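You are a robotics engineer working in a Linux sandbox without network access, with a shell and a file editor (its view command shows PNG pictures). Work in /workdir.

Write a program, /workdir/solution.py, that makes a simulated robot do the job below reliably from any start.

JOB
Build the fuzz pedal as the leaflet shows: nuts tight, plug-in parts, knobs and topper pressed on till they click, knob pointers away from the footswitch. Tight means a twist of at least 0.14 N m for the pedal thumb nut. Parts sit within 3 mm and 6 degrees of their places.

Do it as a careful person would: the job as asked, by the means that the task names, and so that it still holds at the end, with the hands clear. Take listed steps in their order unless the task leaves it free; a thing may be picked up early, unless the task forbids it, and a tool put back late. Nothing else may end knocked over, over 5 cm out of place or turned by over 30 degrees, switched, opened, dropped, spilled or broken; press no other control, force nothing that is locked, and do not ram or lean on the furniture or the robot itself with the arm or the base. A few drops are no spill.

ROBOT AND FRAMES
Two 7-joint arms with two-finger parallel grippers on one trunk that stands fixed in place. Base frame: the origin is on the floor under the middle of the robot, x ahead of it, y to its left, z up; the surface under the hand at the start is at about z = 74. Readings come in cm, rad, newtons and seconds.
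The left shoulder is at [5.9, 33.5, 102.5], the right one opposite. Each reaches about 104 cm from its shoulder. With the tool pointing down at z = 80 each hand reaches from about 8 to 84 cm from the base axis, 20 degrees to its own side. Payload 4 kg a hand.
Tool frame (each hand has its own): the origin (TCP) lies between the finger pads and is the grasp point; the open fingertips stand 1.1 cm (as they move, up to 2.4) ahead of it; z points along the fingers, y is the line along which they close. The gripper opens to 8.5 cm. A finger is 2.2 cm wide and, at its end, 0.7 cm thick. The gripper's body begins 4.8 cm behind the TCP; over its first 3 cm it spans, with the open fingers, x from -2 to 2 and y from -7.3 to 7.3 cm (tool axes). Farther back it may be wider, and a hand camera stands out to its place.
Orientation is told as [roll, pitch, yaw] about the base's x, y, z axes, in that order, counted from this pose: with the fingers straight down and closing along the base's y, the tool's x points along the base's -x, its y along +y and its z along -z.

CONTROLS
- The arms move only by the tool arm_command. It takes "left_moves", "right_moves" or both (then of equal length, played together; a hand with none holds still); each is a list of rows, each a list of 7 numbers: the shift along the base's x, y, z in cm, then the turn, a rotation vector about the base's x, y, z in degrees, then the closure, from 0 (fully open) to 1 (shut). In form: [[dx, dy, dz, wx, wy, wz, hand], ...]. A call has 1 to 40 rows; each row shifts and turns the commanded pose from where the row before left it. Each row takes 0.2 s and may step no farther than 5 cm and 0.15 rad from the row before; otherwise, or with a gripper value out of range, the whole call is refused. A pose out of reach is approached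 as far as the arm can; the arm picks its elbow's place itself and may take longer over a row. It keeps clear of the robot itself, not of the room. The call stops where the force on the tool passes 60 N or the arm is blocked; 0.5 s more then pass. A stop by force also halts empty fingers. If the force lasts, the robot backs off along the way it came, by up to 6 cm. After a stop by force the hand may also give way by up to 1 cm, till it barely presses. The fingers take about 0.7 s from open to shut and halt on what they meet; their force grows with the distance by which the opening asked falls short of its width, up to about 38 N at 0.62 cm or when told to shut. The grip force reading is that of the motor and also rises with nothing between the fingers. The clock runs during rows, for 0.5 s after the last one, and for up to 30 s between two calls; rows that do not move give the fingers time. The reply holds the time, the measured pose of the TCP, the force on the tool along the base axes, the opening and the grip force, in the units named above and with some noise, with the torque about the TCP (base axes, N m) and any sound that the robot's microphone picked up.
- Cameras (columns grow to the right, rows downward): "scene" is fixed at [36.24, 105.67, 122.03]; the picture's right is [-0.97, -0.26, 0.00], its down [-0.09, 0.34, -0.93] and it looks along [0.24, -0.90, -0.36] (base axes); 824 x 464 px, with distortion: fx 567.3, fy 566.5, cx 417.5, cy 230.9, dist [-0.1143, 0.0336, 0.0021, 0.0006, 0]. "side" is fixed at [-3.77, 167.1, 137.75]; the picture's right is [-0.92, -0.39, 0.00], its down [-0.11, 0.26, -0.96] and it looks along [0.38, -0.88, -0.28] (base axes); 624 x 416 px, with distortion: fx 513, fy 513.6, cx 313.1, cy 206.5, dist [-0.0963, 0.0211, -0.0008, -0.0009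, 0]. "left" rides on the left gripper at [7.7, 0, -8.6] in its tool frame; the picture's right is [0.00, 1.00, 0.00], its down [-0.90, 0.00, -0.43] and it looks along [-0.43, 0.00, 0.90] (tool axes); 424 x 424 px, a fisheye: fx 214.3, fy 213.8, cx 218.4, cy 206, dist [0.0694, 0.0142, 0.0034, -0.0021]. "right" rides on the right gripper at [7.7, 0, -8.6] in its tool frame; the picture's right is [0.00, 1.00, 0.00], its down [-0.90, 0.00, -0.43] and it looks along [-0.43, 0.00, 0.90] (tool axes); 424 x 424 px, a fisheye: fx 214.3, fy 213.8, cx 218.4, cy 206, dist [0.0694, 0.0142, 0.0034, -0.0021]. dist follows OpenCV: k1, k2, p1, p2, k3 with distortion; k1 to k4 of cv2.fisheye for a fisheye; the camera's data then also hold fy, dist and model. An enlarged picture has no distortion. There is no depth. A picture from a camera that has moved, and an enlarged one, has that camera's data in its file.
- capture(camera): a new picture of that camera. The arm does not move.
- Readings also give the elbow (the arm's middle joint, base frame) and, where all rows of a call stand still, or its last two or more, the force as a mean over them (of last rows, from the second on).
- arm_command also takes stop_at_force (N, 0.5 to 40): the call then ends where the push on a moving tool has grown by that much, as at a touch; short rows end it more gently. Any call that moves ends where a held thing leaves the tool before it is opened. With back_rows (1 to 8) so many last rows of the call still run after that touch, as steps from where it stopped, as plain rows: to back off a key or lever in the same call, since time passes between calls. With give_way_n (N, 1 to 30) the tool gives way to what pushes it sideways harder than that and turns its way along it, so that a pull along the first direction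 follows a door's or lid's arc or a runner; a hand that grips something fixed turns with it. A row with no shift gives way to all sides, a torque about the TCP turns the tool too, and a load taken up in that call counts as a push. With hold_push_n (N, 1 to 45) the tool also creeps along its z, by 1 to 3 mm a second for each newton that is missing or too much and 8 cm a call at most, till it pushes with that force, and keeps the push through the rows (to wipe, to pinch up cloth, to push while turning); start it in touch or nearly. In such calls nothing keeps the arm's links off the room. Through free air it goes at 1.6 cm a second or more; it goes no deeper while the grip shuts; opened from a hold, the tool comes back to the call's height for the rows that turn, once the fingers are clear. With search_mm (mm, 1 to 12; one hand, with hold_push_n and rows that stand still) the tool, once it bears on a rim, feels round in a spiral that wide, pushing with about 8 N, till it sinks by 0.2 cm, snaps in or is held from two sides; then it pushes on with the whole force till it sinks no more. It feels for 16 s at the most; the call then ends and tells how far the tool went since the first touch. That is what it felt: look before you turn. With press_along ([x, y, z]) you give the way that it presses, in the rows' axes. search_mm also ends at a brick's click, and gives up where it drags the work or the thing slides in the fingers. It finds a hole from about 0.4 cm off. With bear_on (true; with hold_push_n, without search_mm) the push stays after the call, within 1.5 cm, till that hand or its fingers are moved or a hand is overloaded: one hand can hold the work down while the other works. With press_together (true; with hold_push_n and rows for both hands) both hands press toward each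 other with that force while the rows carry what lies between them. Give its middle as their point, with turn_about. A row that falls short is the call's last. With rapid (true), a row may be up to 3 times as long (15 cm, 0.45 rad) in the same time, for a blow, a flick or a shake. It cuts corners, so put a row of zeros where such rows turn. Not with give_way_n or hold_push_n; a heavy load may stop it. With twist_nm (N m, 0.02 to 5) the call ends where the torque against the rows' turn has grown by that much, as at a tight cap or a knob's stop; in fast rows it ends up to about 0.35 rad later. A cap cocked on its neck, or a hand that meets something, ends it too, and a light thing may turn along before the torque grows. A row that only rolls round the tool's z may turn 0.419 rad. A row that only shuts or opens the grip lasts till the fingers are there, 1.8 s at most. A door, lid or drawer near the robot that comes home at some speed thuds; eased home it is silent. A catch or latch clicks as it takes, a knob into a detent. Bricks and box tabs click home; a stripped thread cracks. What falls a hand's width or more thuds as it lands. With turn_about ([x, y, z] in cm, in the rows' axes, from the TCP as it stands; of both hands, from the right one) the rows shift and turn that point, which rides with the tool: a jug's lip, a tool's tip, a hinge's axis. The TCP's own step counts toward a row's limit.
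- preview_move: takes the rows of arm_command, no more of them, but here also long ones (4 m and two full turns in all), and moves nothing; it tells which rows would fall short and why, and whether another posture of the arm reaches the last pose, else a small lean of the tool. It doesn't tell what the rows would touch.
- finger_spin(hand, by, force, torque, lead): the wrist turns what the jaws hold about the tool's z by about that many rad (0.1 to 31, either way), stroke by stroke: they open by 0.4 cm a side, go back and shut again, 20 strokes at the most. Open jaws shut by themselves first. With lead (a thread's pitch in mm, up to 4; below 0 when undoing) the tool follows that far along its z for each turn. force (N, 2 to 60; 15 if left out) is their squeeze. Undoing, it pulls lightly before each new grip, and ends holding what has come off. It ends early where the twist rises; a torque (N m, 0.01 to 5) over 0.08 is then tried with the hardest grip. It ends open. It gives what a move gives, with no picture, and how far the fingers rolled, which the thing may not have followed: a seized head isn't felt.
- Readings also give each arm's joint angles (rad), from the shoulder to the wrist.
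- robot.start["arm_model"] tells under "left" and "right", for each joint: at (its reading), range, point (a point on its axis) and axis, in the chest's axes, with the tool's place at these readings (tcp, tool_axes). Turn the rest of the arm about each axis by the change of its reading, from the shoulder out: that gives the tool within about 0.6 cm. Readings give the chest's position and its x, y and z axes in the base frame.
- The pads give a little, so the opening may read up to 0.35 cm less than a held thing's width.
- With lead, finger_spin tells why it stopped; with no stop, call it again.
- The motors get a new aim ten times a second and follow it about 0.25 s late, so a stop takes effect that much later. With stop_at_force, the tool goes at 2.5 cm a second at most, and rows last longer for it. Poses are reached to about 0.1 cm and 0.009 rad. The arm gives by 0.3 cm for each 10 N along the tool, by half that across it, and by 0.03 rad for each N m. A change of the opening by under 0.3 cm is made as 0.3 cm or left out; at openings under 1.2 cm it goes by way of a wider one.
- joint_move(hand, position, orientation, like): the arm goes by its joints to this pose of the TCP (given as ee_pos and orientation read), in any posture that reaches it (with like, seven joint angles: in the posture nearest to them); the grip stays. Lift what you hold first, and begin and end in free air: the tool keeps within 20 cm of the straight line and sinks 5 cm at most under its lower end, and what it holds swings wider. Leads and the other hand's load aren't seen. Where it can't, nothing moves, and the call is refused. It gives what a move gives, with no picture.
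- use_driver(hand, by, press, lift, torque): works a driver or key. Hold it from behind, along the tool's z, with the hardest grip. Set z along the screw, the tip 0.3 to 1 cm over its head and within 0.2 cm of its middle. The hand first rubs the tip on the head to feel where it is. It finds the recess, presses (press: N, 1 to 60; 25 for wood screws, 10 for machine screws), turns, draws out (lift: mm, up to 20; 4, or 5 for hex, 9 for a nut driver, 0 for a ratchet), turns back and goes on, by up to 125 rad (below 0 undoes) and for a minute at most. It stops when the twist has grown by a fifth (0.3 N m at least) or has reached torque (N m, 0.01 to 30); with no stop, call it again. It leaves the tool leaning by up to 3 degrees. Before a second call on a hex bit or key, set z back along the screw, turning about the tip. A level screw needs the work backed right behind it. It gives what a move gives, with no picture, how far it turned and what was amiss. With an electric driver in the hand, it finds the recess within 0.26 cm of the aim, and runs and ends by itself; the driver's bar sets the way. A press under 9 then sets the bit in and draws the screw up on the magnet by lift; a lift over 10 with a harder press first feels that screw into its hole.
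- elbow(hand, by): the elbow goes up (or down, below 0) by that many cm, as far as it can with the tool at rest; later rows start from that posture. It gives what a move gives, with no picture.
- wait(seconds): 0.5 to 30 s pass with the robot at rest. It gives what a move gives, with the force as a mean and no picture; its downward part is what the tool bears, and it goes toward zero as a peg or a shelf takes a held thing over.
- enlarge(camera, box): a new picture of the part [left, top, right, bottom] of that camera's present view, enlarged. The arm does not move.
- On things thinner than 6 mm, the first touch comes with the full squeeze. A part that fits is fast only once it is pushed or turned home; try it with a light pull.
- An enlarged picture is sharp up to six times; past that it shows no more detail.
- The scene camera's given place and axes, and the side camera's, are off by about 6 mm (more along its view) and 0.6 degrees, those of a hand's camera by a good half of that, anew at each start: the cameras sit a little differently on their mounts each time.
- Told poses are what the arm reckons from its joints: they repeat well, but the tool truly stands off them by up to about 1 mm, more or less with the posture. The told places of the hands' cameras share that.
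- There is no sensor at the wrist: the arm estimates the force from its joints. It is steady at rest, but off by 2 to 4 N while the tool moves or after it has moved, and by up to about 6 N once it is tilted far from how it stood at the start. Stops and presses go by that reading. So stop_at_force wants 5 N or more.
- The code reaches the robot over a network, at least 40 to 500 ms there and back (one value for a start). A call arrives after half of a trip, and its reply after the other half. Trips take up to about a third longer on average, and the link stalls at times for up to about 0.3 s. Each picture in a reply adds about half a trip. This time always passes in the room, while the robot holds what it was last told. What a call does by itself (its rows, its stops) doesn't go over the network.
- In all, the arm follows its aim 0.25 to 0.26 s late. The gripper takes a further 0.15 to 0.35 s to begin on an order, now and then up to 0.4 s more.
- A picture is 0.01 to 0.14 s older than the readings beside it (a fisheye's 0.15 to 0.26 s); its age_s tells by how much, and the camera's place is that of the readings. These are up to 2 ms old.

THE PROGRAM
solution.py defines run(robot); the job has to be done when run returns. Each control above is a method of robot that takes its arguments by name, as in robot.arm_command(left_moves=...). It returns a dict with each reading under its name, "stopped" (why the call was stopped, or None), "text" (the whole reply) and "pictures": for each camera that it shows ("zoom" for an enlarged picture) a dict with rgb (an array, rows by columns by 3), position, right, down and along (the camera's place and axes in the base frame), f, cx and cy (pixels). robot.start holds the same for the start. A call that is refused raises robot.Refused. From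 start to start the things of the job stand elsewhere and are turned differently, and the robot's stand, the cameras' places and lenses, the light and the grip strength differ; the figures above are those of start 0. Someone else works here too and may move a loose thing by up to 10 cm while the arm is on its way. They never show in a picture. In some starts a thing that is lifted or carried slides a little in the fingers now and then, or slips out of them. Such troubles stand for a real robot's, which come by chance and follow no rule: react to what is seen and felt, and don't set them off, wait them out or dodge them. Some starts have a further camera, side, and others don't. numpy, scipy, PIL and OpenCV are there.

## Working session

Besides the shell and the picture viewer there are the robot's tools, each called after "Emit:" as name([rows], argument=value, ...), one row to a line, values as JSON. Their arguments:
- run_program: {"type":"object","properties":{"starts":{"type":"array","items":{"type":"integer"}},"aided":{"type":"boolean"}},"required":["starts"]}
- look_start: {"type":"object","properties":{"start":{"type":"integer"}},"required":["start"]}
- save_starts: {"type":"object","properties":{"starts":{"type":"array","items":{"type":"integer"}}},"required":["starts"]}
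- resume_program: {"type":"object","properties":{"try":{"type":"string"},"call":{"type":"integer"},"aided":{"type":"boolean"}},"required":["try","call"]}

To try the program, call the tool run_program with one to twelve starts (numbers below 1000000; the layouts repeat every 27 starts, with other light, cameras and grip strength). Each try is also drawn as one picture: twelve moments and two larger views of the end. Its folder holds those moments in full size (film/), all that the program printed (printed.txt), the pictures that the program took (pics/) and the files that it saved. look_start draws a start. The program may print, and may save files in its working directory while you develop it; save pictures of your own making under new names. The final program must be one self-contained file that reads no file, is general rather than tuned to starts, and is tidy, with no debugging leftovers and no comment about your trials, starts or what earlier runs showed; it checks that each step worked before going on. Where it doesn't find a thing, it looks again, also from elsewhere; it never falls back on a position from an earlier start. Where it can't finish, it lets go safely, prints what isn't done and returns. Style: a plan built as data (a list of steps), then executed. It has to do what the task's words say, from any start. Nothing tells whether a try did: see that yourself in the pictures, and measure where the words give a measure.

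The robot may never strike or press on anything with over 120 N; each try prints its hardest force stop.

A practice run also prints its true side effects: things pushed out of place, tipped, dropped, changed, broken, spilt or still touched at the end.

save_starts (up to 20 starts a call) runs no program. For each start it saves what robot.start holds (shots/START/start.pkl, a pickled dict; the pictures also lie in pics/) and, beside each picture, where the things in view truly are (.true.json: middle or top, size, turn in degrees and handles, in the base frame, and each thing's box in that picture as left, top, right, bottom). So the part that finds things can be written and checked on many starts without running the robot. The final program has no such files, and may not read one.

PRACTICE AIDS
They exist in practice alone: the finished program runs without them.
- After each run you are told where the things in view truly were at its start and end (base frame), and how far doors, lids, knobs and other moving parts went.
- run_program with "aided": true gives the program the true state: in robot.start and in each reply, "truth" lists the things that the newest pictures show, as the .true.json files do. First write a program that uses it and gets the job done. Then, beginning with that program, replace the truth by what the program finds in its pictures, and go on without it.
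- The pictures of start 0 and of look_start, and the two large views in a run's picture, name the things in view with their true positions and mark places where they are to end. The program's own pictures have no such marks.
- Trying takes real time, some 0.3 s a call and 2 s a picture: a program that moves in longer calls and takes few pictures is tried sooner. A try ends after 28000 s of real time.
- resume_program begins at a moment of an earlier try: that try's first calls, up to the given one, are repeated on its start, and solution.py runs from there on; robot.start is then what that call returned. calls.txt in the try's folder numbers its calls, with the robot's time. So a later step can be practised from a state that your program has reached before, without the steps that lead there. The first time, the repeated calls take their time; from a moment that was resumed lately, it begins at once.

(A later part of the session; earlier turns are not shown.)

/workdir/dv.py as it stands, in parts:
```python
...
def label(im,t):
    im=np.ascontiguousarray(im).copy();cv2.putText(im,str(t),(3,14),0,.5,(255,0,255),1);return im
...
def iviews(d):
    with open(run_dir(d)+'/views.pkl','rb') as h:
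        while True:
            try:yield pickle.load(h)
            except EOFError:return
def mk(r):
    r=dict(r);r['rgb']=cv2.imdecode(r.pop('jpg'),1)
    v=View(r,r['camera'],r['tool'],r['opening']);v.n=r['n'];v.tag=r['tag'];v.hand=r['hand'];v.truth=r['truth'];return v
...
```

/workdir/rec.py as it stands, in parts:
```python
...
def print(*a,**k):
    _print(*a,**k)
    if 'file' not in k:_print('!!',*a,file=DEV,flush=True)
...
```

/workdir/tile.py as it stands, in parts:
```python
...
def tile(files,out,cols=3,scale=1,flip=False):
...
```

```bash
cd /workdir && cat dv.py | head -60; cat src/p10_shapes.py; for d in 151 152 154 157 158; do ls runs/031_start$d/film | tail -3; done
```

```text
from lib import *
import pickle,glob
from tile import tile
np.set_printoptions(precision=3,suppress=True,linewidth=170)
def told(p):
    R=np.stack([p['right'],p['down'],p['along']],1);u,_,vt=np.linalg.svd(R)
    return pose(p['position'],u@vt)
NOM=pose([7.69,0,-8.59],np.stack([[0,1,0],unit([-.9027,0,-.4303]),unit([-.4303,0,.9027])],1))
def oldview(f,opening=8.53,fix=np.eye(4)):
    p=pickle.load(open(f,'rb'));c=told(p)
    return View(p,c@fix,c@inv(NOM),opening)
def draw(v,items,scale=2,crop=None,gamma=.8):
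    im=cv2.resize((255*(v.rgb[...,::-1]/255.)**gamma).astype(np.uint8),None,fx=scale,fy=scale,interpolation=cv2.INTER_CUBIC)
    allp=[]
    for k,(s,T) in enumerate(items):
        _,uv,_=v.outline(s,T)
        for u in (uv+.5)*scale-.5:
            cv2.circle(im,tuple(int(round(a*16)) for a in u),12,[(255,0,255),(0,255,255),(0,0,255),(255,255,0)][k%4],-1,cv2.LINE_AA,4);allp.append(u)
    if crop and allp:
        c=((np.min(allp,0)+np.max(allp,0))/2).astype(int)
        im=cv2.getRectSubPix(im,(crop,crop),(float(c[0]),float(c[1])))
    return im
def loadall(f):
    out=[]
    with open(f,'rb') as h:
        while True:
            try:out.append(pickle.load(h))
            except EOFError:return out
def run_dir(k):
    return sorted(glob.glob(f'/workdir/runs/{int(k):03d}_*'))[-1] if str(k).isdigit() else k
def views(d):
    out=[]
    for r in loadall(run_dir(d)+'/views.pkl'):
        r['rgb']=cv2.imdecode(r.pop('jpg'),1)
        v=View(r,r['camera'],r['tool'],r['opening']);v.n=r['n'];v.tag=r['tag'];v.hand=r['hand'];v.truth=r['truth'];out.append(v)
    return out
def log(d):return loadall(run_dir(d)+'/log.pkl')
def label(im,t):
    im=np.ascontiguousarray(im).copy();cv2.putText(im,str(t),(3,14),0,.5,(255,0,255),1);return im
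def sheet(V,out='pics/a.png',cols=4,scale=1):tile([label(v.rgb[...,::-1],f'{v.n} {v.tag}') for v in V],out,cols,scale)
def iviews(d):
    with open(run_dir(d)+'/views.pkl','rb') as h:
        while True:
            try:yield pickle.load(h)
            except EOFError:return
def mk(r):
    r=dict(r);r['rgb']=cv2.imdecode(r.pop('jpg'),1)
    v=View(r,r['camera'],r['tool'],r['opening']);v.n=r['n'];v.tag=r['tag'];v.hand=r['hand'];v.truth=r['truth'];return v
def pick(d,n,count=1):
    out=[]
    for r in iviews(d):
        if r['n']>=n:out.append(mk(r))
        if len(out)==count:break
    return out
KIND={k.name:k for k in SMALL_KINDS+list(PLATES)+list(RESTS.values())}
def FIX(S):
    old=iter(RESTS.values());return [Thing(next(old) if n=='rests' else KIND[n],T) for n,T in S['fixtures']]

# ---------------------------------------------------------------------------- shapes

class Ring:
    """A circle on a face that looks up (side 1) or down (side -1)."""

    def __init__(self, radius, z, xy=(0, 0), side=1):
        self.radius, self.middle, self.side = radius, np.array([*xy, z], float), side

    def edges(self, eye, step):
        if (eye[2] - self.middle[2]) * self.side < 0.1 * np.linalg.norm(eye - self.middle):
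            return []
        out, along = circle(self.radius, step)
        return [(self.middle + self.radius * out, along)]


class Stroke:
    """A straight line on a face with the given normal, or seen from all sides."""

    def __init__(self, a, b, normal=None):
        self.a, self.b, self.normal = np.array(a, float), np.array(b, float), normal

    def edges(self, eye, step):
        if self.normal is not None and unit(eye - self.a) @ self.normal < 0.1:
            return []
        return [line(self.a, self.b, step)]


class Cone:
    """An upright cylinder or blunt cone; rims tells which of (lower, upper) rim make an edge."""

    def __init__(self, radius, z0, z1, xy=(0, 0), top=None, rims=(True, True), sides=True):
        self.radii = (radius, radius if top is None else top)
        self.z, self.xy, self.rims, self.sides = (z0, z1), np.array([*xy, 0.0]), rims, sides

    def edges(self, eye, step):
        rel = eye - self.xy
        slope = (self.radii[0] - self.radii[1]) / (self.z[1] - self.z[0])
        reach = self.radii[0] - slope * (rel[2] - self.z[0])
        found = []
        for radius, z, side, wanted in zip(self.radii, self.z, (-1, 1), self.rims):
            if wanted:
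                out, along = circle(radius, step)
                seen = (out @ rel > reach) | ((rel[2] - z) * side > 0)
                found.append((self.xy + radius * out[seen] + z * Z, along[seen]))
        if self.sides and np.hypot(*rel[:2]) > abs(reach):
            for sign in (-1, 1):
                out = heading(yaw_of(rel) + sign * np.arccos(reach / np.hypot(*rel[:2])))
                found.append(line(*(self.xy + r * out + z * Z for r, z in zip(self.radii, self.z)), step))
        return found

    def hides(self, points, eye, grow):
        p, d = points - self.xy, eye - points
        radius = (max(self.radii) if grow > 0 else min(self.radii)) + grow
        a = np.maximum((d[:, :2] ** 2).sum(1), 1e-9)
        mid = -(p[:, :2] * d[:, :2]).sum(1) / a
        square = mid ** 2 - ((p[:, :2] ** 2).sum(1) - radius ** 2) / a
        half = np.sqrt(np.maximum(square, 0))
        t = (np.array([[self.z[0] - grow], [self.z[1] + grow]]) - p[:, 2]) / (d[:, 2] + 1e-9)
        return np.maximum(np.maximum(mid - half, t.min(0)), 0) < np.minimum(np.minimum(mid + half, t.max(0)), 1)

    def skin(self, step):
        rows = []
        for s in np.linspace(0, 1, int((self.z[1] - self.z[0]) / step) + 2):
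            radius = self.radii[0] + s * (self.radii[1] - self.radii[0])
            rows.append(self.xy + radius * circle(radius, step)[0] + (self.z[0] + s * (self.z[1] - self.z[0])) * Z)
        return np.concatenate(rows + [[self.xy + z * Z for z in self.z]])


class Box:
    """A block along the axes; skip names the faces (axis, end) whose edges are not looked for."""

    def __init__(self, xs, ys, zs, skip=()):
        self.ends = np.sort(np.array([xs, ys, zs], float), axis=1).T
        self.skip = skip

    def edges(self, eye, step):
        facing = [eye < self.ends[0], eye > self.ends[1]]
        found = []
        for (i, j), a, b in itertools.product([(0, 1), (0, 2), (1, 2)], (0, 1), (0, 1)):
            if (facing[a][i] or facing[b][j]) and (i, a) not in self.skip and (j, b) not in self.skip:
                ends = self.ends.copy()
                ends[:, i], ends[:, j] = self.ends[a, i], self.ends[b, j]
                found.append(line(*ends, step))
        return found

    def hides(self, points, eye, grow):
        t = ((self.ends + [[-grow], [grow]])[:, None] - points) / (eye - points + 1e-9)
        return np.maximum(t.min(0).max(1), 0) < np.minimum(t.max(0).min(1), 1)

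    def skin(self, step):
        grids = [np.linspace(a, b, int((b - a) / step) + 2) for a, b in self.ends.T]
        points = np.stack(np.meshgrid(*grids), -1).reshape(-1, 3)
        return points[np.isclose(points[:, None], self.ends).any((1, 2))]


def circle(radius, step):
    a = np.linspace(0, 2 * np.pi, max(10, int(2 * np.pi * radius / step)), endpoint=False)
    return np.stack([np.cos(a), np.sin(a), 0 * a], 1), np.stack([-np.sin(a), np.cos(a), 0 * a], 1)


def line(a, b, step):
    length = np.linalg.norm(b - a)
    count = max(1, int(length / max(step, np.sqrt(length * step) / 4)))
    s = (np.arange(count) + 0.5) / count
    return a + s[:, None] * (b - a), np.tile((b - a) / length, (count, 1))


class Shape:
    """Solids that have edges and hide things, marks that only have edges, and plain bulk.

    Hints are edges whose place is known only roughly.
    """

    def __init__(self, solids=(), marks=(), bulk=(), hints=(), step=0.1):
        self.drawn, self.solid, self.hints, self.step = [*solids, *marks], [*solids, *bulk], list(hints), step

    @cached_property
    def skin(self):
        return np.concatenate([solid.skin(0.35) for solid in self.solid])

    @cached_property
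    def corners(self):
        """For each solid, points whose hull it is."""
        return [solid.skin(0.3 if isinstance(solid, Cone) else 99) for solid in self.solid]

    @cached_property
    def radius(self):
        return float(np.linalg.norm(self.skin, axis=1).max())

    def hides(self, points, eye, grow):
        hidden = np.zeros(len(points), bool)
        for solid in self.solid:
            hidden |= solid.hides(points, eye, grow)
        return hidden

    def edges(self, eye, rough=False):
        items, step = (self.drawn + self.hints, 2 * self.step) if rough else (self.drawn, self.step)
        found = [e for item in items for e in item.edges(eye, step)]
        if not found:
            return np.zeros((0, 3)), np.zeros((0, 3))
        points, along = (np.concatenate(column) for column in zip(*found))
        seen = ~self.hides(points, eye, -0.015)
        return points[seen], along[seen]

09_974s.png
10_1178s.png
11_1327s.png
09_437s.png
10_548s.png
11_648s.png
09_898s.png
10_1101s.png
11_1247s.png
09_1191s.png
10_1397s.png
11_1681s.png
09_2843s.png
10_3337s.png
11_3703s.png
```

```bash
cd /workdir && cat src/p20_fit.py; grep -n "DROP\|^!!\|^== \|STOCK" runs/031_start158/dev.txt | tail -50
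```

```text
# ---------------------------------------------------------------------------- fitting shapes to pictures

class View:
    """An enlarged picture of a hand camera, with the poses of the camera and the tool."""

    def __init__(self, picture, camera, tool, opening):
        self.rgb, self.camera, self.tool, self.opening = picture["rgb"], camera, tool, opening
        self.f, self.centre = picture["f"], np.array([picture["cx"], picture["cy"]])
        self.size = np.array(self.rgb.shape[1::-1])
        self.image = cv2.GaussianBlur(np.sqrt(self.rgb.astype(np.float32) + 8) * 20, (0, 0), 0.9)
        self.screens = [(gripper_shape(opening), tool)]
        self.edge_maps = {}

    @property
    def eye(self):
        return self.camera[:3, 3]

    def pixels(self, points):
        p = (points - self.eye) @ self.camera[:3, :3]
        return self.f * p[..., :2] / np.maximum(p[..., 2:], 0.1) + self.centre

    def sample(self, pixels, image=None):
        grid = np.asarray(pixels, np.float32).reshape(len(pixels), -1, 2)
        out = cv2.remap(self.image if image is None else image, grid, None, cv2.INTER_LINEAR,
                        borderMode=cv2.BORDER_REPLICATE)
        return out.reshape(*pixels.shape[:-1], -1)

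    def shows(self, points, margin=4):
        uv = self.pixels(points)
        seen = ((uv > margin) & (uv < self.size - margin)).all(-1)
        for shape, T in self.screens:
            back = inv(T)
            seen &= ~shape.hides(at(back, points), at(back, self.eye), 0.04)
        return seen

    def outline(self, shape, T, rough=False):
        """The shape's visible edge points: in space, in the picture, and their normals in the picture."""
        points, along = shape.edges(at(inv(T), self.eye), rough)
        points, along = at(T, points), along @ T[:3, :3].T
        uv = self.pixels(points)
        tangent = self.pixels(points + 0.01 * along) - uv
        seen = self.shows(points)
        return points[seen], uv[seen], unit(tangent[seen] @ [[0, 1], [-1, 0]])

    def find_edges(self, uv, normals, reach):
        """For each point, how far along its normal the likeliest edge lies, and its contrast."""
        steps = np.arange(-int(reach) - 2, int(reach) + 3.0)
        tangents = normals @ [[0, 1], [-1, 0]]
        strip = uv[:, None] + steps[:, None] * normals[:, None]
        profile = sum(self.sample(strip + s * tangents[:, None]) for s in (-1.5, 0, 1.5)) / 3
        slope = np.linalg.norm(profile[:, 2:] - profile[:, :-2], axis=2) / 2
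        mid, before, after = slope[:, 1:-1], slope[:, :-2], slope[:, 2:]
        peak = (mid >= before) & (mid > after)
        worth = peak * mid / (mid + 2 * FAINT) * np.exp(-(steps[2:-2] / reach) ** 2)
        rows, best = np.arange(len(uv)), worth.argmax(1)
        m, b, a = mid[rows, best], before[rows, best], after[rows, best]
        offset = steps[2:-2][best] + np.clip((a - b) / (4 * m - 2 * a - 2 * b + 1e-6), -0.5, 0.5)
        return offset, m * peak[rows, best]

    def edge_map(self, radius):
        """For eight directions of the normal, how firm an edge lies within radius pixels of each pixel."""
        radius = int(np.clip(round(radius), 1, 12))
        if radius not in self.edge_maps:
            gx, gy = (cv2.Sobel(self.image, cv2.CV_32F, *order, scale=1 / 8) for order in ((1, 0), (0, 1)))
            xx, xy, yy = (cv2.blur((a * b).sum(2), (3, 3)) for a, b in ((gx, gx), (gx, gy), (gy, gy)))
            disc = cv2.getStructuringElement(cv2.MORPH_ELLIPSE, (radius | 1, radius | 1))
            layers = []
            for a in np.arange(8) * np.pi / 4:
                lead = np.maximum((xx - yy) * np.cos(a) + 2 * xy * np.sin(a) - 0.3 * (xx + yy), 0) / 0.7
                firm = cv2.dilate(firmness(np.sqrt(lead)).astype(np.float32), disc)
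                layers.append(255 * cv2.GaussianBlur(firm, (0, 0), radius / 2))
            self.edge_maps = {radius: np.array(layers, np.uint8)}
        return self.edge_maps[radius]

    def motion(self, points, normals):
        """How many pixels each point goes along its normal for a shift by 1 cm along x, y and z."""
        p = (points - self.eye) @ self.camera[:3, :3]
        inward = -(normals * p[:, :2]).sum(1, keepdims=True) / p[:, 2:]
        return self.f / p[:, 2:] * np.concatenate([normals, inward], 1) @ self.camera[:3, :3].T


FAINT = 4.0


@dataclass
class Fit:
    pose: np.ndarray
    score: float
    points: int


def firmness(contrast):
    return contrast ** 2 / (contrast ** 2 + FAINT ** 2)


def match(view, shape, T, reach):
    """Edge matches of a shape in a view: points, their motion, their misses in pixels, their weights."""
    points, uv, normals = view.outline(shape, T)
    if not len(points):
        return points, points, np.zeros(0), np.zeros(0)
    miss, contrast = view.find_edges(uv, normals, reach)
    return points, view.motion(points, normals), miss, firmness(contrast)


def fit(views, shape, T, reach=0.2, slack=(1, 1, 1, 1, 1, 1), prior=None):
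    """Moves the shape till its edges lie on the pictures' edges.

    reach is how far off (cm) it may be at first; slack is how far it may differ from the prior
    along and about x, y and z. A list of shapes gives one for each view.
    """
    shapes = shape if isinstance(shape, list) else [shape] * len(views)
    prior = T if prior is None else prior
    scale = np.mean([v.f / np.linalg.norm(v.eye - T[:3, 3]) for v in views])
    stiffness = np.diag(16 / np.square(slack))
    for pixels in np.geomspace(max(reach * scale, 3), 2, 7):
        points, motion, miss, firm = map(np.concatenate, zip(*(match(*p, T, pixels) for p in zip(views, shapes))))
        J = np.concatenate([motion, np.cross(points - T[:3, 3], motion)], 1)
        off = np.concatenate([prior[:3, 3] - T[:3, 3], rotvec(prior[:3, :3] @ T[:3, :3].T)])
        step = np.zeros(6)
        for width in (0.6, 0.4, 0.3):
            weight = firm / (1 + ((miss - J @ step) / max(width * pixels, 0.8)) ** 2) ** 2
            H = J.T @ (J * weight[:, None]) + stiffness
            step = np.linalg.solve(H, J.T @ (weight * miss) + stiffness @ off)
        T = pose(T[:3, 3] + step[:3], rot(step[3:]) @ T[:3, :3])
    return Fit(T, *agreement(views, shapes, T))


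def refit(views, shape, T, reaches, slack):
    """The best of several fits near a known pose, each begun with another reach."""
    fits = [fit(views, shape, fit(views, shape, T, reach, slack).pose, 0.07, slack, T) for reach in reaches]
    return max(fits, key=lambda result: result.score)


def agreement(views, shapes, T):
    """The share of the visible edge points that lie on an edge, and how many are visible."""
    shapes = shapes if isinstance(shapes, list) else [shapes] * len(views)
    _, _, miss, firm = map(np.concatenate, zip(*(match(*p, T, 3) for p in zip(views, shapes))))
    return float((firm * np.exp(-(miss / 1.8) ** 2)).sum() / max(len(miss), 1)), len(miss)


def lattice(xy, z, step):
    """Shifts of up to xy sideways and z upward or downward."""
    ranges = [np.arange(-int(r / step), int(r / step) + 1) * step for r in (xy, xy, z)]
    return np.stack(np.meshgrid(*ranges), -1).reshape(-1, 3)


def scan(views, shape, poses, shifts, tolerance):
    """Tries each pose with each shift; gives for each pose its best score and place, the best first."""
    shapes = shape if isinstance(shape, list) else [shape] * len(views)
    middle = poses[0][:3, 3]
    tables = []
    for view in views:
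        moves = np.round(view.pixels(middle + shifts) - view.pixels(middle)).astype(int).clip(-200, 200)
        pad = int(abs(moves).max())
        edges = np.pad(view.edge_map(tolerance * view.f / np.linalg.norm(view.eye - middle)), ((0, 0), (pad, pad), (pad, pad)))
        moves, which = np.unique(moves @ [1, edges.shape[2]], return_inverse=True)
        tables.append((edges, pad, moves, which))
    found = []
    for T in poses:
        total, count = np.zeros(len(shifts)), 4
        for view, shape, (edges, pad, moves, which) in zip(views, shapes, tables):
            _, uv, normals = view.outline(shape, T, rough=True)
            layer = np.round(np.arctan2(normals[:, 1], normals[:, 0]) * 8 / np.pi).astype(int) % 8
            index = np.ravel_multi_index((layer, *(np.round(uv).astype(int) + pad).T[::-1]), edges.shape)
            total += edges.ravel()[index[:, None] + moves].sum(0, dtype=np.uint32)[which]
            count += len(uv)
        found.append((total.max() / count / 255, shifted(T, shifts[total.argmax()])))
    return sorted(found, key=lambda entry: -entry[0])
1:== step 0 get ready
13:== step 1 take stock
279:STOCK call 405 lacking []
282:== step 2 lay the spacer
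308:== step 3 lay the spacer
336:== step 4 lay the spacer
366:== step 5 lay the spacer
378:DROP spacer at [60.22  29.066 81.101] row 6 of 23
379:!! Trying to lay the spacer: the left hand was stopped on its way: let fall for practice.
528:STOCK call 699 lacking []
561:== step 6 lay the circuit board
575:DROP circuit board at [66.543 -2.38  90.   ] row 10 of 14
576:!! Trying to lay the circuit board: the left hand was stopped on its way: let fall for practice.
613:== step 7 press the module
624:DROP module at [62.327 10.659 80.77 ] row 3 of 21
625:!! Trying to press the module: the left hand was stopped on its way: let fall for practice.
819:STOCK call 1059 lacking []
870:== step 8 straighten the module
881:== step 9 press the transistor
927:== step 10 straighten the transistor
939:== step 11 press the transistor
989:== step 12 straighten the transistor
1001:== step 13 tuck in the battery
1059:== step 14 make room
1061:== step 15 lay the wall frame
1087:== step 16 lay the face plate
1101:DROP face plate at [73.301  9.656 90.   ] row 12 of 21
1102:!! Trying to lay the face plate: the left hand was stopped on its way: let fall for practice.
1229:!! TIME CAP
```

```bash
cd /workdir && grep -n " rec \|STOCK\|^!!" runs/031_start158/dev.txt | awk '{$1="";print}' | cut -c1-110 | head -150
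```

```text
 38 rec [62.4 9. ] module 0.89 t89; red knob 0.57 t82; 15.1s
 45 rec [ 56.3 -40.8] red knob 0.86 t90; 1.2s
 51 rec [ 87.5 -23.9] black knob 0.90 t0; 1.3s
 57 rec [60.5 -6.1] thumb nut 0.85 t0; 1.2s
 64 rec [55.9 20.6] thumb nut 0.94 t0; spacer 0.16 t84; 2.0s
 71 rec [52.1 -2.3] thumb nut 0.79 t34; 1.5s
 77 rec [ 51.1 -27. ] battery 0.64 t91; topper 0.40 t88; 12.3s
 84 rec [57. 28.3] spacer 0.86 t179; 0.8s
 90 rec [59.4 33.5] spacer 0.85 t0; 0.8s
 96 rec [60. 4.8] transistor 0.69 t90; spacer 0.35 t90; 4.3s
 102 rec [62.1 17. ] spacer 0.84 t179; 0.8s
 109 rec [ 74.1 -36.6] teal knob 0.80 t1; 1.4s
 115 rec [ 85.9 -32.4] topper 0.55 t88; spacer 0.51 t95; 3.4s
 121 rec [ 51.4 -17.1] thumb nut 0.76 t90; 1.0s
 128 rec [88.7 46.1] transistor 0.31 t11; topper 0.30 t90; 5.9s
 134 rec [59.6 40.3] spacer 0.78 t89; 0.7s
 141 rec [ 68.1 -10.9] transistor 0.60 t91; spacer 0.37 t74; 6.4s
 148 rec [97.5 2.8] battery 0.36 t78; spacer 0.35 t98; 8.7s
 154 rec [93.9 17.6] topper 0.49 t90; transistor 0.44 t93; 9.7s
 160 rec [90.4 54.2] topper 0.25 t103; transistor 0.24 t30; 4.5s
 167 rec [ 83.5 -54.3] transistor 0.38 t69; spacer 0.36 t86; 4.0s
 174 rec [92.5 5.4] transistor 0.51 t27; topper 0.50 t85; 11.8s
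 181 rec [ 78.9 -50.4] transistor 0.43 t12; topper 0.38 t89; 5.1s
 189 rec [ 76.3 -50.6] transistor 0.39 t105; spacer 0.39 t91; 3.5s
 195 rec [ 81.1 -54.2] transistor 0.42 t84; topper 0.38 t106; 4.5s
 202 rec [94.5 9.9] topper 0.38 t88; spacer 0.31 t90; 9.6s
 209 rec [ 79. -42.7] transistor 0.44 t14; topper 0.39 t109; 12.9s
 216 rec [97.9 5.8] topper 0.49 t100; spacer 0.47 t82; 4.9s
 222 rec [96.8 4.3] spacer 0.35 t80; topper 0.34 t106; 9.4s
 229 rec [ 83.8 -46.2] module 0.44 t19; transistor 0.43 t108; 11.9s
 235 rec [ 90.5 -18.9] topper 0.29 t68; transistor 0.26 t81; 2.9s
 241 rec [ 78.4 -54.1] topper 0.36 t90; transistor 0.32 t14; 3.0s
 247 rec [ 73.6 -50.5] transistor 0.35 t149; topper 0.33 t90; 2.7s
 253 rec [ 55.3 -38.5] topper 0.33 t108; transistor 0.29 t89; 2.6s
 259 rec [ 91.4 -45. ] transistor 0.26 t114; topper 0.25 t91; 2.4s
 266 rec [94.8 7.2] topper 0.40 t87; transistor 0.33 t19; 8.7s
 273 rec [ 90.6 -43.3] transistor 0.29 t110; topper 0.28 t92; 10.3s
 279 rec [ 80.8 -46.1] module 0.46 t84; transistor 0.46 t85; 14.5s
 285 rec [ 86.7 -22.2] topper 0.28 t88; transistor 0.23 t117; 2.4s
 303 rec [ 72.3 -60.7] topper 0.32 t72; transistor 0.27 t33; 13.1s
 309 rec [ 79.9 -60.5] topper 0.30 t74; transistor 0.25 t106; 3.7s
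 315 rec [ 57.3 -60.6] transistor 0.26 t11; topper 0.24 t102; 3.5s
 322 rec [88.7 60.6] topper 0.31 t85; transistor 0.29 t35; 2.6s
 329 rec [ 96.7 -60.6] topper 0.28 t73; transistor 0.23 t16; 2.2s
 336 rec [71.6 60.5] transistor 0.32 t102; topper 0.32 t73; 11.6s
 342 rec [69.7 60.6] topper 0.32 t72; transistor 0.28 t108; 10.4s
 348 rec [56.7 60.6] topper 0.29 t107; transistor 0.23 t111; 8.6s
 355 rec [ 65. -60.5] topper 0.30 t104; transistor 0.25 t94; 3.9s
 362 rec [68.6 62.3] topper 0.31 t68; transistor 0.29 t20; 10.0s
 369 rec [ 60.6 -60.6] topper 0.30 t105; transistor 0.23 t15; 2.9s
 375 rec [ 88.2 -60.6] topper 0.30 t86; transistor 0.24 t96; 3.5s
 382 rec [89. 62.5] topper 0.22 t87; transistor 0.18 t40; 2.2s
 388 rec [84.1 37.9] topper 0.32 t101; transistor 0.31 t37; 2.5s
 395 rec [ 76.3 -42.5] module 0.46 t7; transistor 0.44 t83; 13.4s
 401 rec [ 84.6 -37.6] transistor 0.32 t29; topper 0.32 t72; 1.9s
 call 405 lacking []
 Trying to lay the spacer: the left hand was stopped on its way: let fall for practice.
 483 rec [61.6 17.5] 0.0s
 511 rec [61.8 25.9] spacer 0.77 t90; 0.7s
 517 rec [97.9 7.4] topper 0.39 t105; spacer 0.35 t75; 11.7s
 523 rec [70.7 26.8] transistor 0.43 t19; spacer 0.34 t93; 18.8s
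 532 rec [ 78.8 -50.5] transistor 0.43 t10; topper 0.36 t88; 4.3s
 539 rec [92.6 5.3] topper 0.54 t93; transistor 0.49 t25; 9.4s
 546 rec [ 83.5 -54.3] transistor 0.38 t70; spacer 0.35 t88; 3.6s
 552 rec [ 81.1 -54.2] transistor 0.40 t84; spacer 0.37 t89; 2.8s
 558 rec [ 76.3 -50.7] transistor 0.41 t80; topper 0.35 t87; 3.7s
 565 rec [88.7 46.1] transistor 0.33 t50; topper 0.29 t74; 4.3s
 572 rec [ 79. -42.6] transistor 0.42 t63; module 0.40 t21; 11.6s
 579 rec [94.6 9.8] topper 0.51 t84; spacer 0.31 t93; 8.1s
 597 rec [68.9 60.5] topper 0.35 t73; transistor 0.31 t104; 8.5s
 603 rec [90.4 54.3] transistor 0.29 t16; topper 0.27 t74; 3.6s
 609 rec [97.9 5.8] battery 0.39 t77; topper 0.38 t83; 10.3s
 616 rec [ 56.9 -38.3] topper 0.34 t108; transistor 0.26 t91; 2.4s
 623 rec [88.9 60.6] transistor 0.37 t46; topper 0.34 t74; 2.0s
 629 rec [96.8 4.3] topper 0.37 t77; transistor 0.33 t134; 9.2s
 636 rec [ 83.8 -46.2] module 0.46 t15; transistor 0.46 t107; 13.8s
 643 rec [97.6 2.8] thumb nut 0.33 t83; battery 0.33 t78; 8.8s
 649 rec [71.3 32. ] transistor 0.51 t21; module 0.49 t96; 18.9s
 656 rec [ 78.1 -54.6] topper 0.35 t89; transistor 0.31 t14; 2.5s
 663 rec [71.4 29.8] transistor 0.51 t0; spacer 0.47 t106; 17.4s
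 670 rec [ 73.5 -50.6] transistor 0.33 t145; topper 0.30 t85; 2.5s
 677 rec [94. 17.6] transistor 0.47 t9; spacer 0.46 t74; 8.6s
 683 rec [94.8 7.2] topper 0.53 t87; transistor 0.33 t10; 8.8s
 689 rec [93.9 50.9] topper 0.21 t95; teal knob 0.16 t85; 4.1s
 695 rec [70.1 9.6] transistor 0.44 t11; topper 0.30 t85; 3.3s
 call 699 lacking []
 Trying to lay the circuit board: the left hand was stopped on its way: let fall for practice.
 Trying to press the module: the left hand was stopped on its way: let fall for practice.
 776 rec [61.6 14.7] 0.0s
 804 rec [61.9 11. ] module 0.88 t89; red knob 0.54 t88; 14.8s
 811 rec [69.2 -7.8] transistor 0.43 t13; topper 0.37 t40; 3.9s
 818 rec [68.1 11.1] topper 0.33 t88; transistor 0.26 t19; 8.8s
 824 rec [69.1 2.4] transistor 0.39 t14; topper 0.31 t103; 2.4s
 830 rec [97.9 7.9] spacer 0.36 t76; topper 0.32 t84; 8.9s
 836 rec [80.1 11.3] transistor 0.32 t6; topper 0.24 t86; 8.5s
 842 rec [80. 18.2] thumb nut 0.31 t88; topper 0.29 t89; 9.0s
 848 rec [91. 54.9] topper 0.29 t82; transistor 0.29 t13; 4.4s
 855 rec [67.5 -8.1] transistor 0.32 t128; topper 0.30 t74; 3.7s
 863 rec [69.1 -6.1] transistor 0.69 t85; topper 0.63 t96; 6.9s
 870 rec [70.7 26.8] transistor 0.44 t38; topper 0.33 t95; 16.7s
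 876 rec [67.9 18.1] transistor 0.57 t4; thumb nut 0.29 t88; 9.0s
 883 rec [79.3 -0.1] topper 0.36 t75; transistor 0.25 t95; 3.5s
 890 rec [84.7 45.8] transistor 0.18 t75; topper 0.18 t109; 2.0s
 897 rec [72.6 -2.7] transistor 0.73 t53; topper 0.66 t85; 5.2s
 903 rec [71.5 -4.3] transistor 0.57 t75; topper 0.56 t48; 7.1s
 909 rec [79.3 -3.5] transistor 0.58 t95; topper 0.32 t93; 4.5s
 915 rec [ 69.3 -10.2] transistor 0.63 t92; topper 0.30 t107; 6.8s
 921 rec [ 83.5 -54.3] transistor 0.37 t15; spacer 0.36 t84; 9.7s
 927 rec [ 78.8 -50.6] transistor 0.39 t68; topper 0.36 t91; 3.7s
 934 rec [92.8 5.4] topper 0.54 t93; transistor 0.49 t24; 9.1s
 952 rec [89.5 55. ] transistor 0.29 t73; topper 0.27 t88; 4.4s
 958 rec [68.9 60.5] topper 0.35 t73; transistor 0.32 t104; 9.4s
 965 rec [ 81. -54.8] transistor 0.41 t82; spacer 0.35 t84; 3.6s
 971 rec [68.3 -0.3] topper 0.51 t101; transistor 0.36 t100; 6.7s
 977 rec [ 76.3 -50.7] transistor 0.38 t105; spacer 0.36 t92; 3.0s
 984 rec [88.8 46.2] transistor 0.33 t10; teal knob 0.29 t16; 4.5s
 991 rec [ 79.1 -42.6] transistor 0.44 t63; module 0.38 t22; 11.7s
 998 rec [97.9 5.8] topper 0.38 t73; spacer 0.36 t75; 3.7s
 1004 rec [94.8 9.9] topper 0.36 t93; spacer 0.29 t41; 8.1s
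 1010 rec [97.9 2.8] spacer 0.31 t81; topper 0.30 t106; 8.2s
 1016 rec [77.6 1.6] transistor 0.60 t42; topper 0.23 t21; 4.7s
 1022 rec [97.2 4.3] topper 0.34 t107; spacer 0.33 t88; 8.0s
 1028 rec [88.8 60.6] transistor 0.35 t40; topper 0.28 t106; 1.9s
 1035 rec [ 56.8 -38.3] topper 0.36 t108; transistor 0.28 t89; 2.5s
 1041 rec [ 83.8 -46.2] module 0.47 t11; transistor 0.43 t106; 16.3s
 1048 rec [71.3 32. ] transistor 0.53 t21; module 0.40 t128; 21.3s
 1055 rec [ 78.1 -54.7] topper 0.34 t89; transistor 0.33 t144; 3.3s
 call 1059 lacking []
 1074 rec [59.5 27. ] module 0.90 t90; 10.0s
 1124 rec [ 60. -33.] transistor 0.59 t89; 2.5s
 1173 rec [ 60. -33.] transistor 0.62 t88; 2.3s
 1224 rec [59.5 27. ] battery 0.74 t1; 5.6s
 Trying to lay the face plate: the left hand was stopped on its way: let fall for practice.
 1318 rec [71.7 14.4] transistor 0.49 t145; module 0.42 t108; 28.8s
 1324 rec [67.2 34. ] transistor 0.50 t9; thumb nut 0.34 t89; 11.4s
 1330 rec [67.2 27.1] thumb nut 0.34 t87; topper 0.26 t69; 12.3s
 1336 rec [68.9 2.5] spacer 0.34 t76; transistor 0.34 t15; 4.8s
 1342 rec [81. 34.2] transistor 0.27 t5; topper 0.27 t85; 3.2s
 1348 rec [71.9 12.1] spacer 0.51 t108; transistor 0.48 t29; 28.1s
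 1354 rec [81.1 27.1] spacer 0.30 t98; topper 0.24 t88; 13.1s
 1361 rec [69.2 -7.7] transistor 0.38 t17; black knob 0.36 t101; 15.6s
 1370 rec [97.9 7.8] topper 0.39 t106; spacer 0.34 t87; 15.3s
 1376 rec [71.3 10.3] transistor 0.40 t57; spacer 0.31 t57; 26.7s
 1382 rec [71.5 16.9] transistor 0.47 t38; spacer 0.40 t51; 27.5s
 1388 rec [91. 54.9] transistor 0.28 t96; topper 0.23 t108; 6.5s
 1394 rec [66.1 7.5] spacer 0.40 t84; transistor 0.32 t84; 15.2s
 1401 rec [67.4 -7.6] topper 0.36 t105; transistor 0.36 t14; 19.2s
 1408 rec [82.6 7.4] spacer 0.37 t100; topper 0.34 t72; 15.2s
 1415 rec [79.4 0. ] topper 0.34 t72; black knob 0.22 t74; 9.6s
 1422 rec [84.7 45.8] transistor 0.19 t76; topper 0.15 t87; 3.2s
```

```bash
cd /workdir && cat > t62.py <<'EOF'
from dv import *
ims=[]
for d,n in (('031_start151',380),('031_start152',260),('031_start157',800),('031_start158',1290)):
    V=[mk(r) for r in iviews('runs/'+d) if r['n']>=n-25 and r['n']<n+40 and r['tag'] in('find_big',)]
    print(d,[(v.n,v.tag) for v in V])
    ims+=[label(v.rgb[...,::-1],f'{d} {v.n}') for v in V[-3:]]
tile(ims,'pics/a.png',3,1)
EOF
python3 t62.py; cat src/p22_recognise.py
```

```text
031_start151 [(382, 'find_big'), (384, 'find_big'), (386, 'find_big'), (410, 'find_big'), (412, 'find_big'), (414, 'find_big')]
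031_start152 [(266, 'find_big'), (268, 'find_big'), (270, 'find_big'), (294, 'find_big'), (296, 'find_big'), (298, 'find_big')]
031_start157 [(810, 'find_big'), (812, 'find_big'), (814, 'find_big'), (838, 'find_big')]
031_start158 []


# ---------------------------------------------------------------------------- telling what a thing is

def colour_masks(rgb):
    hsv = cv2.cvtColor(np.atleast_3d(rgb).astype(np.float32).reshape(len(rgb), -1, 3) / 255, cv2.COLOR_RGB2HSV)
    hue, rich, bright = np.moveaxis(hsv.reshape(rgb.shape), -1, 0)

    def hues(low, high):
        return (hue - low) % 360 < high - low

    return {"red": hues(-25, 12) & (rich > 0.42), "orange": hues(0, 27) & (rich > 0.48),
            "gold": hues(25, 75) & ((rich > 0.6) | (bright > 0.93) & (hue > 44)),
            "wood": hues(20, 50) & (rich > 0.27) & (rich < 0.68), "green": hues(95, 160) & (rich > 0.25),
            "teal": hues(155, 194) & (rich > 0.3), "blue": hues(194, 230) & (rich > 0.27),
            "pale": (rich < 0.27) & (bright > 0.45), "dark": (bright < 0.2) | (rich < 0.27) & (bright < 0.5)}


def colour_share(views, kind, T):
    """How much of a part's outline is filled with its own colours."""
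    if not kind.colours:
        return 1.0
    shares = []
    for view in views:
        points = at(T, 0.8 * kind.shape.skin)
        points = points[view.shows(points)]
        if len(points):
            masks = colour_masks(view.sample(view.pixels(points), view.rgb))
            shares.append(np.any([masks[c] for c in kind.colours], 0).mean())
    return float(np.mean(shares)) if shares else 0.0


def attitudes(kind):
    """Ways to be turned, some 18 degrees apart, leaving out those that look the same."""
    found = []
    for tilt in np.arange(0, 91 if kind.same and kind.round else 181, 18) * DEG:
        yaws = np.linspace(0, 2 * np.pi, max(1, round(22 * np.sin(tilt))), endpoint=False)
        rolls = [0] if kind.round else np.arange(0, 180, 18) * DEG
        if tilt < 91 * DEG or len(kind.same) < 2:
            found += [rot(yaw * Z) @ rot(tilt * Y) @ rot(roll * Z) for yaw in yaws for roll in rolls]
    return found


def pointer_of(views, T):
    """The turn of a knob's white pointer about the knob's axis, or None if it is not seen."""
    yaws = np.arange(0, 360, 1.5) * DEG
    spokes = at(T, np.linspace(0.3, 0.85, 8)[:, None] * np.array([heading(yaw) for yaw in yaws])[:, None] + 0.9 * Z)
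    views = [view for view in views if unit(view.eye - T[:3, 3]) @ T[:3, 2] > 0.2 and view.shows(spokes.reshape(-1, 3)).mean() > 0.8]
    if not views:
        return None
    pale = np.mean([np.quantile(view.sample(view.pixels(spokes)).min(2), 0.3, axis=1) for view in views], 0)
    ridge = ndimage.gaussian_filter1d(pale - ndimage.median_filter(pale, 41, mode="wrap"), 2.5, mode="wrap")
    if ridge.max() < 12:
        return None
    yaw, along, across = yaws[ridge.argmax()], np.linspace(0.2, 0.84, 17), np.linspace(-0.2, 0.2, 41)
    strip = at(T, along[:, None, None] * heading(yaw) + across[:, None] * heading(yaw + np.pi / 2) + 0.9 * Z)
    slopes = []
    for view in views:
        pale = view.sample(view.pixels(strip)).min(2)
        low, high = np.quantile(pale, [0.25, 0.85], axis=1, keepdims=True)
        white = np.clip(2.5 * (pale - low) / (high - low + 1e-6) - 1, 1e-6, 1)
        middles = white @ across / white.sum(1)
        slopes += list((middles[9:] - middles[:-9]) / (along[9] - along[0]))
    return float(wrap(yaw + np.clip(np.median(slopes), -0.15, 0.15)))


def hint_share(views, kind, T):
    """How well pins, legs, a pointer or a nut's bore show where the pose has them; a half where nothing tells."""
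    if kind is NUT:
        share, points = agreement(views, BORE, T)
        return share if points > 40 else 0.5
    if kind in KNOBS:
        return 0.5 if pointer_of(views, T) is None else 1.0
    hints = Shape(bulk=kind.shape.solid, hints=kind.shape.hints, step=0.03)
    if sum(len(view.outline(hints, T, rough=True)[0]) for view in views) < 20:
        return 0.5
    return scan(views, hints, [T], np.zeros((1, 3)), 0.1)[0][0]


def settle(views, kind, T, reach=0.2):
    """Fits a small part from a rough pose; the score also counts its hints and colours."""
    slack = (1, 1, 1, 0.5, 0.5, 0.5)
    result = fit(views, kind.shape, fit(views, kind.shape, T, reach, slack).pose, 0.08, slack)
    rough = scan(views, kind.shape, [result.pose], np.zeros((1, 3)), 0.07)[0][0]
    result.score = (result.score + rough) / 2 * (0.85 + 0.3 * hint_share(views, kind, result.pose))
    result.score *= min(1, 0.4 + 1.5 * colour_share(views, kind, result.pose))
    return result


def best_fit(views, kind, place):
    """The best fit of one kind of small part near a place, however it is turned."""
    size = kind.shape.radius
    step = max(0.13, 0.085 * size)
    found = scan(views, kind.shape, [pose(place, axes) for axes in attitudes(kind)], lattice(0.6 + 0.5 * size, 1.0, step), 1.25 * step)
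    best = max((settle(views, kind, T, 1.5 * step) for _, T in found[:4]), key=lambda result: result.score)
    if best.score > 0.4 and len(kind.same) < 2:
        waist, turns = (np.mean(BARRELS[kind][1:]), [2]) if kind.round else (0, [1, 2, 3])
        rivals = [best.pose @ turned(np.eye(4), quarters * np.pi / 2 * Y, waist * Z) for quarters in turns]
        best = max([best] + [settle(views, kind, T, 0.15) for T in rivals], key=lambda result: result.score)
    if 0.4 < best.score < 0.72:
        nearby = [best.pose @ pose(axes=rot(turn)) for turn in lattice(11, 0 if kind.round else 11, 5) * DEG]
        found = scan(views, kind.shape, nearby, lattice(0.3, 0.5, 0.06), 0.07)
        best = max([best] + [settle(views, kind, T, 0.08) for _, T in found[:3]], key=lambda result: result.score)
    return best


def recognise(views, place, kinds):
    """The kinds that the small part near a place could be, with their fits, the likeliest first."""
    around = place + lattice(1.2, 0, 0.15)
    seen = colour_masks(np.concatenate([view.sample(view.pixels(around), view.rgb) for view in views]))
    fits = []
    for kind in kinds:
        if not kind.colours or seen[kind.colours[0]].mean() > 0.06:
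            fits.append((kind, best_fit(views, kind, place)))
            if fits[-1][1].score > 0.72:
                break
    return sorted(fits, key=lambda entry: -entry[1].score)
```

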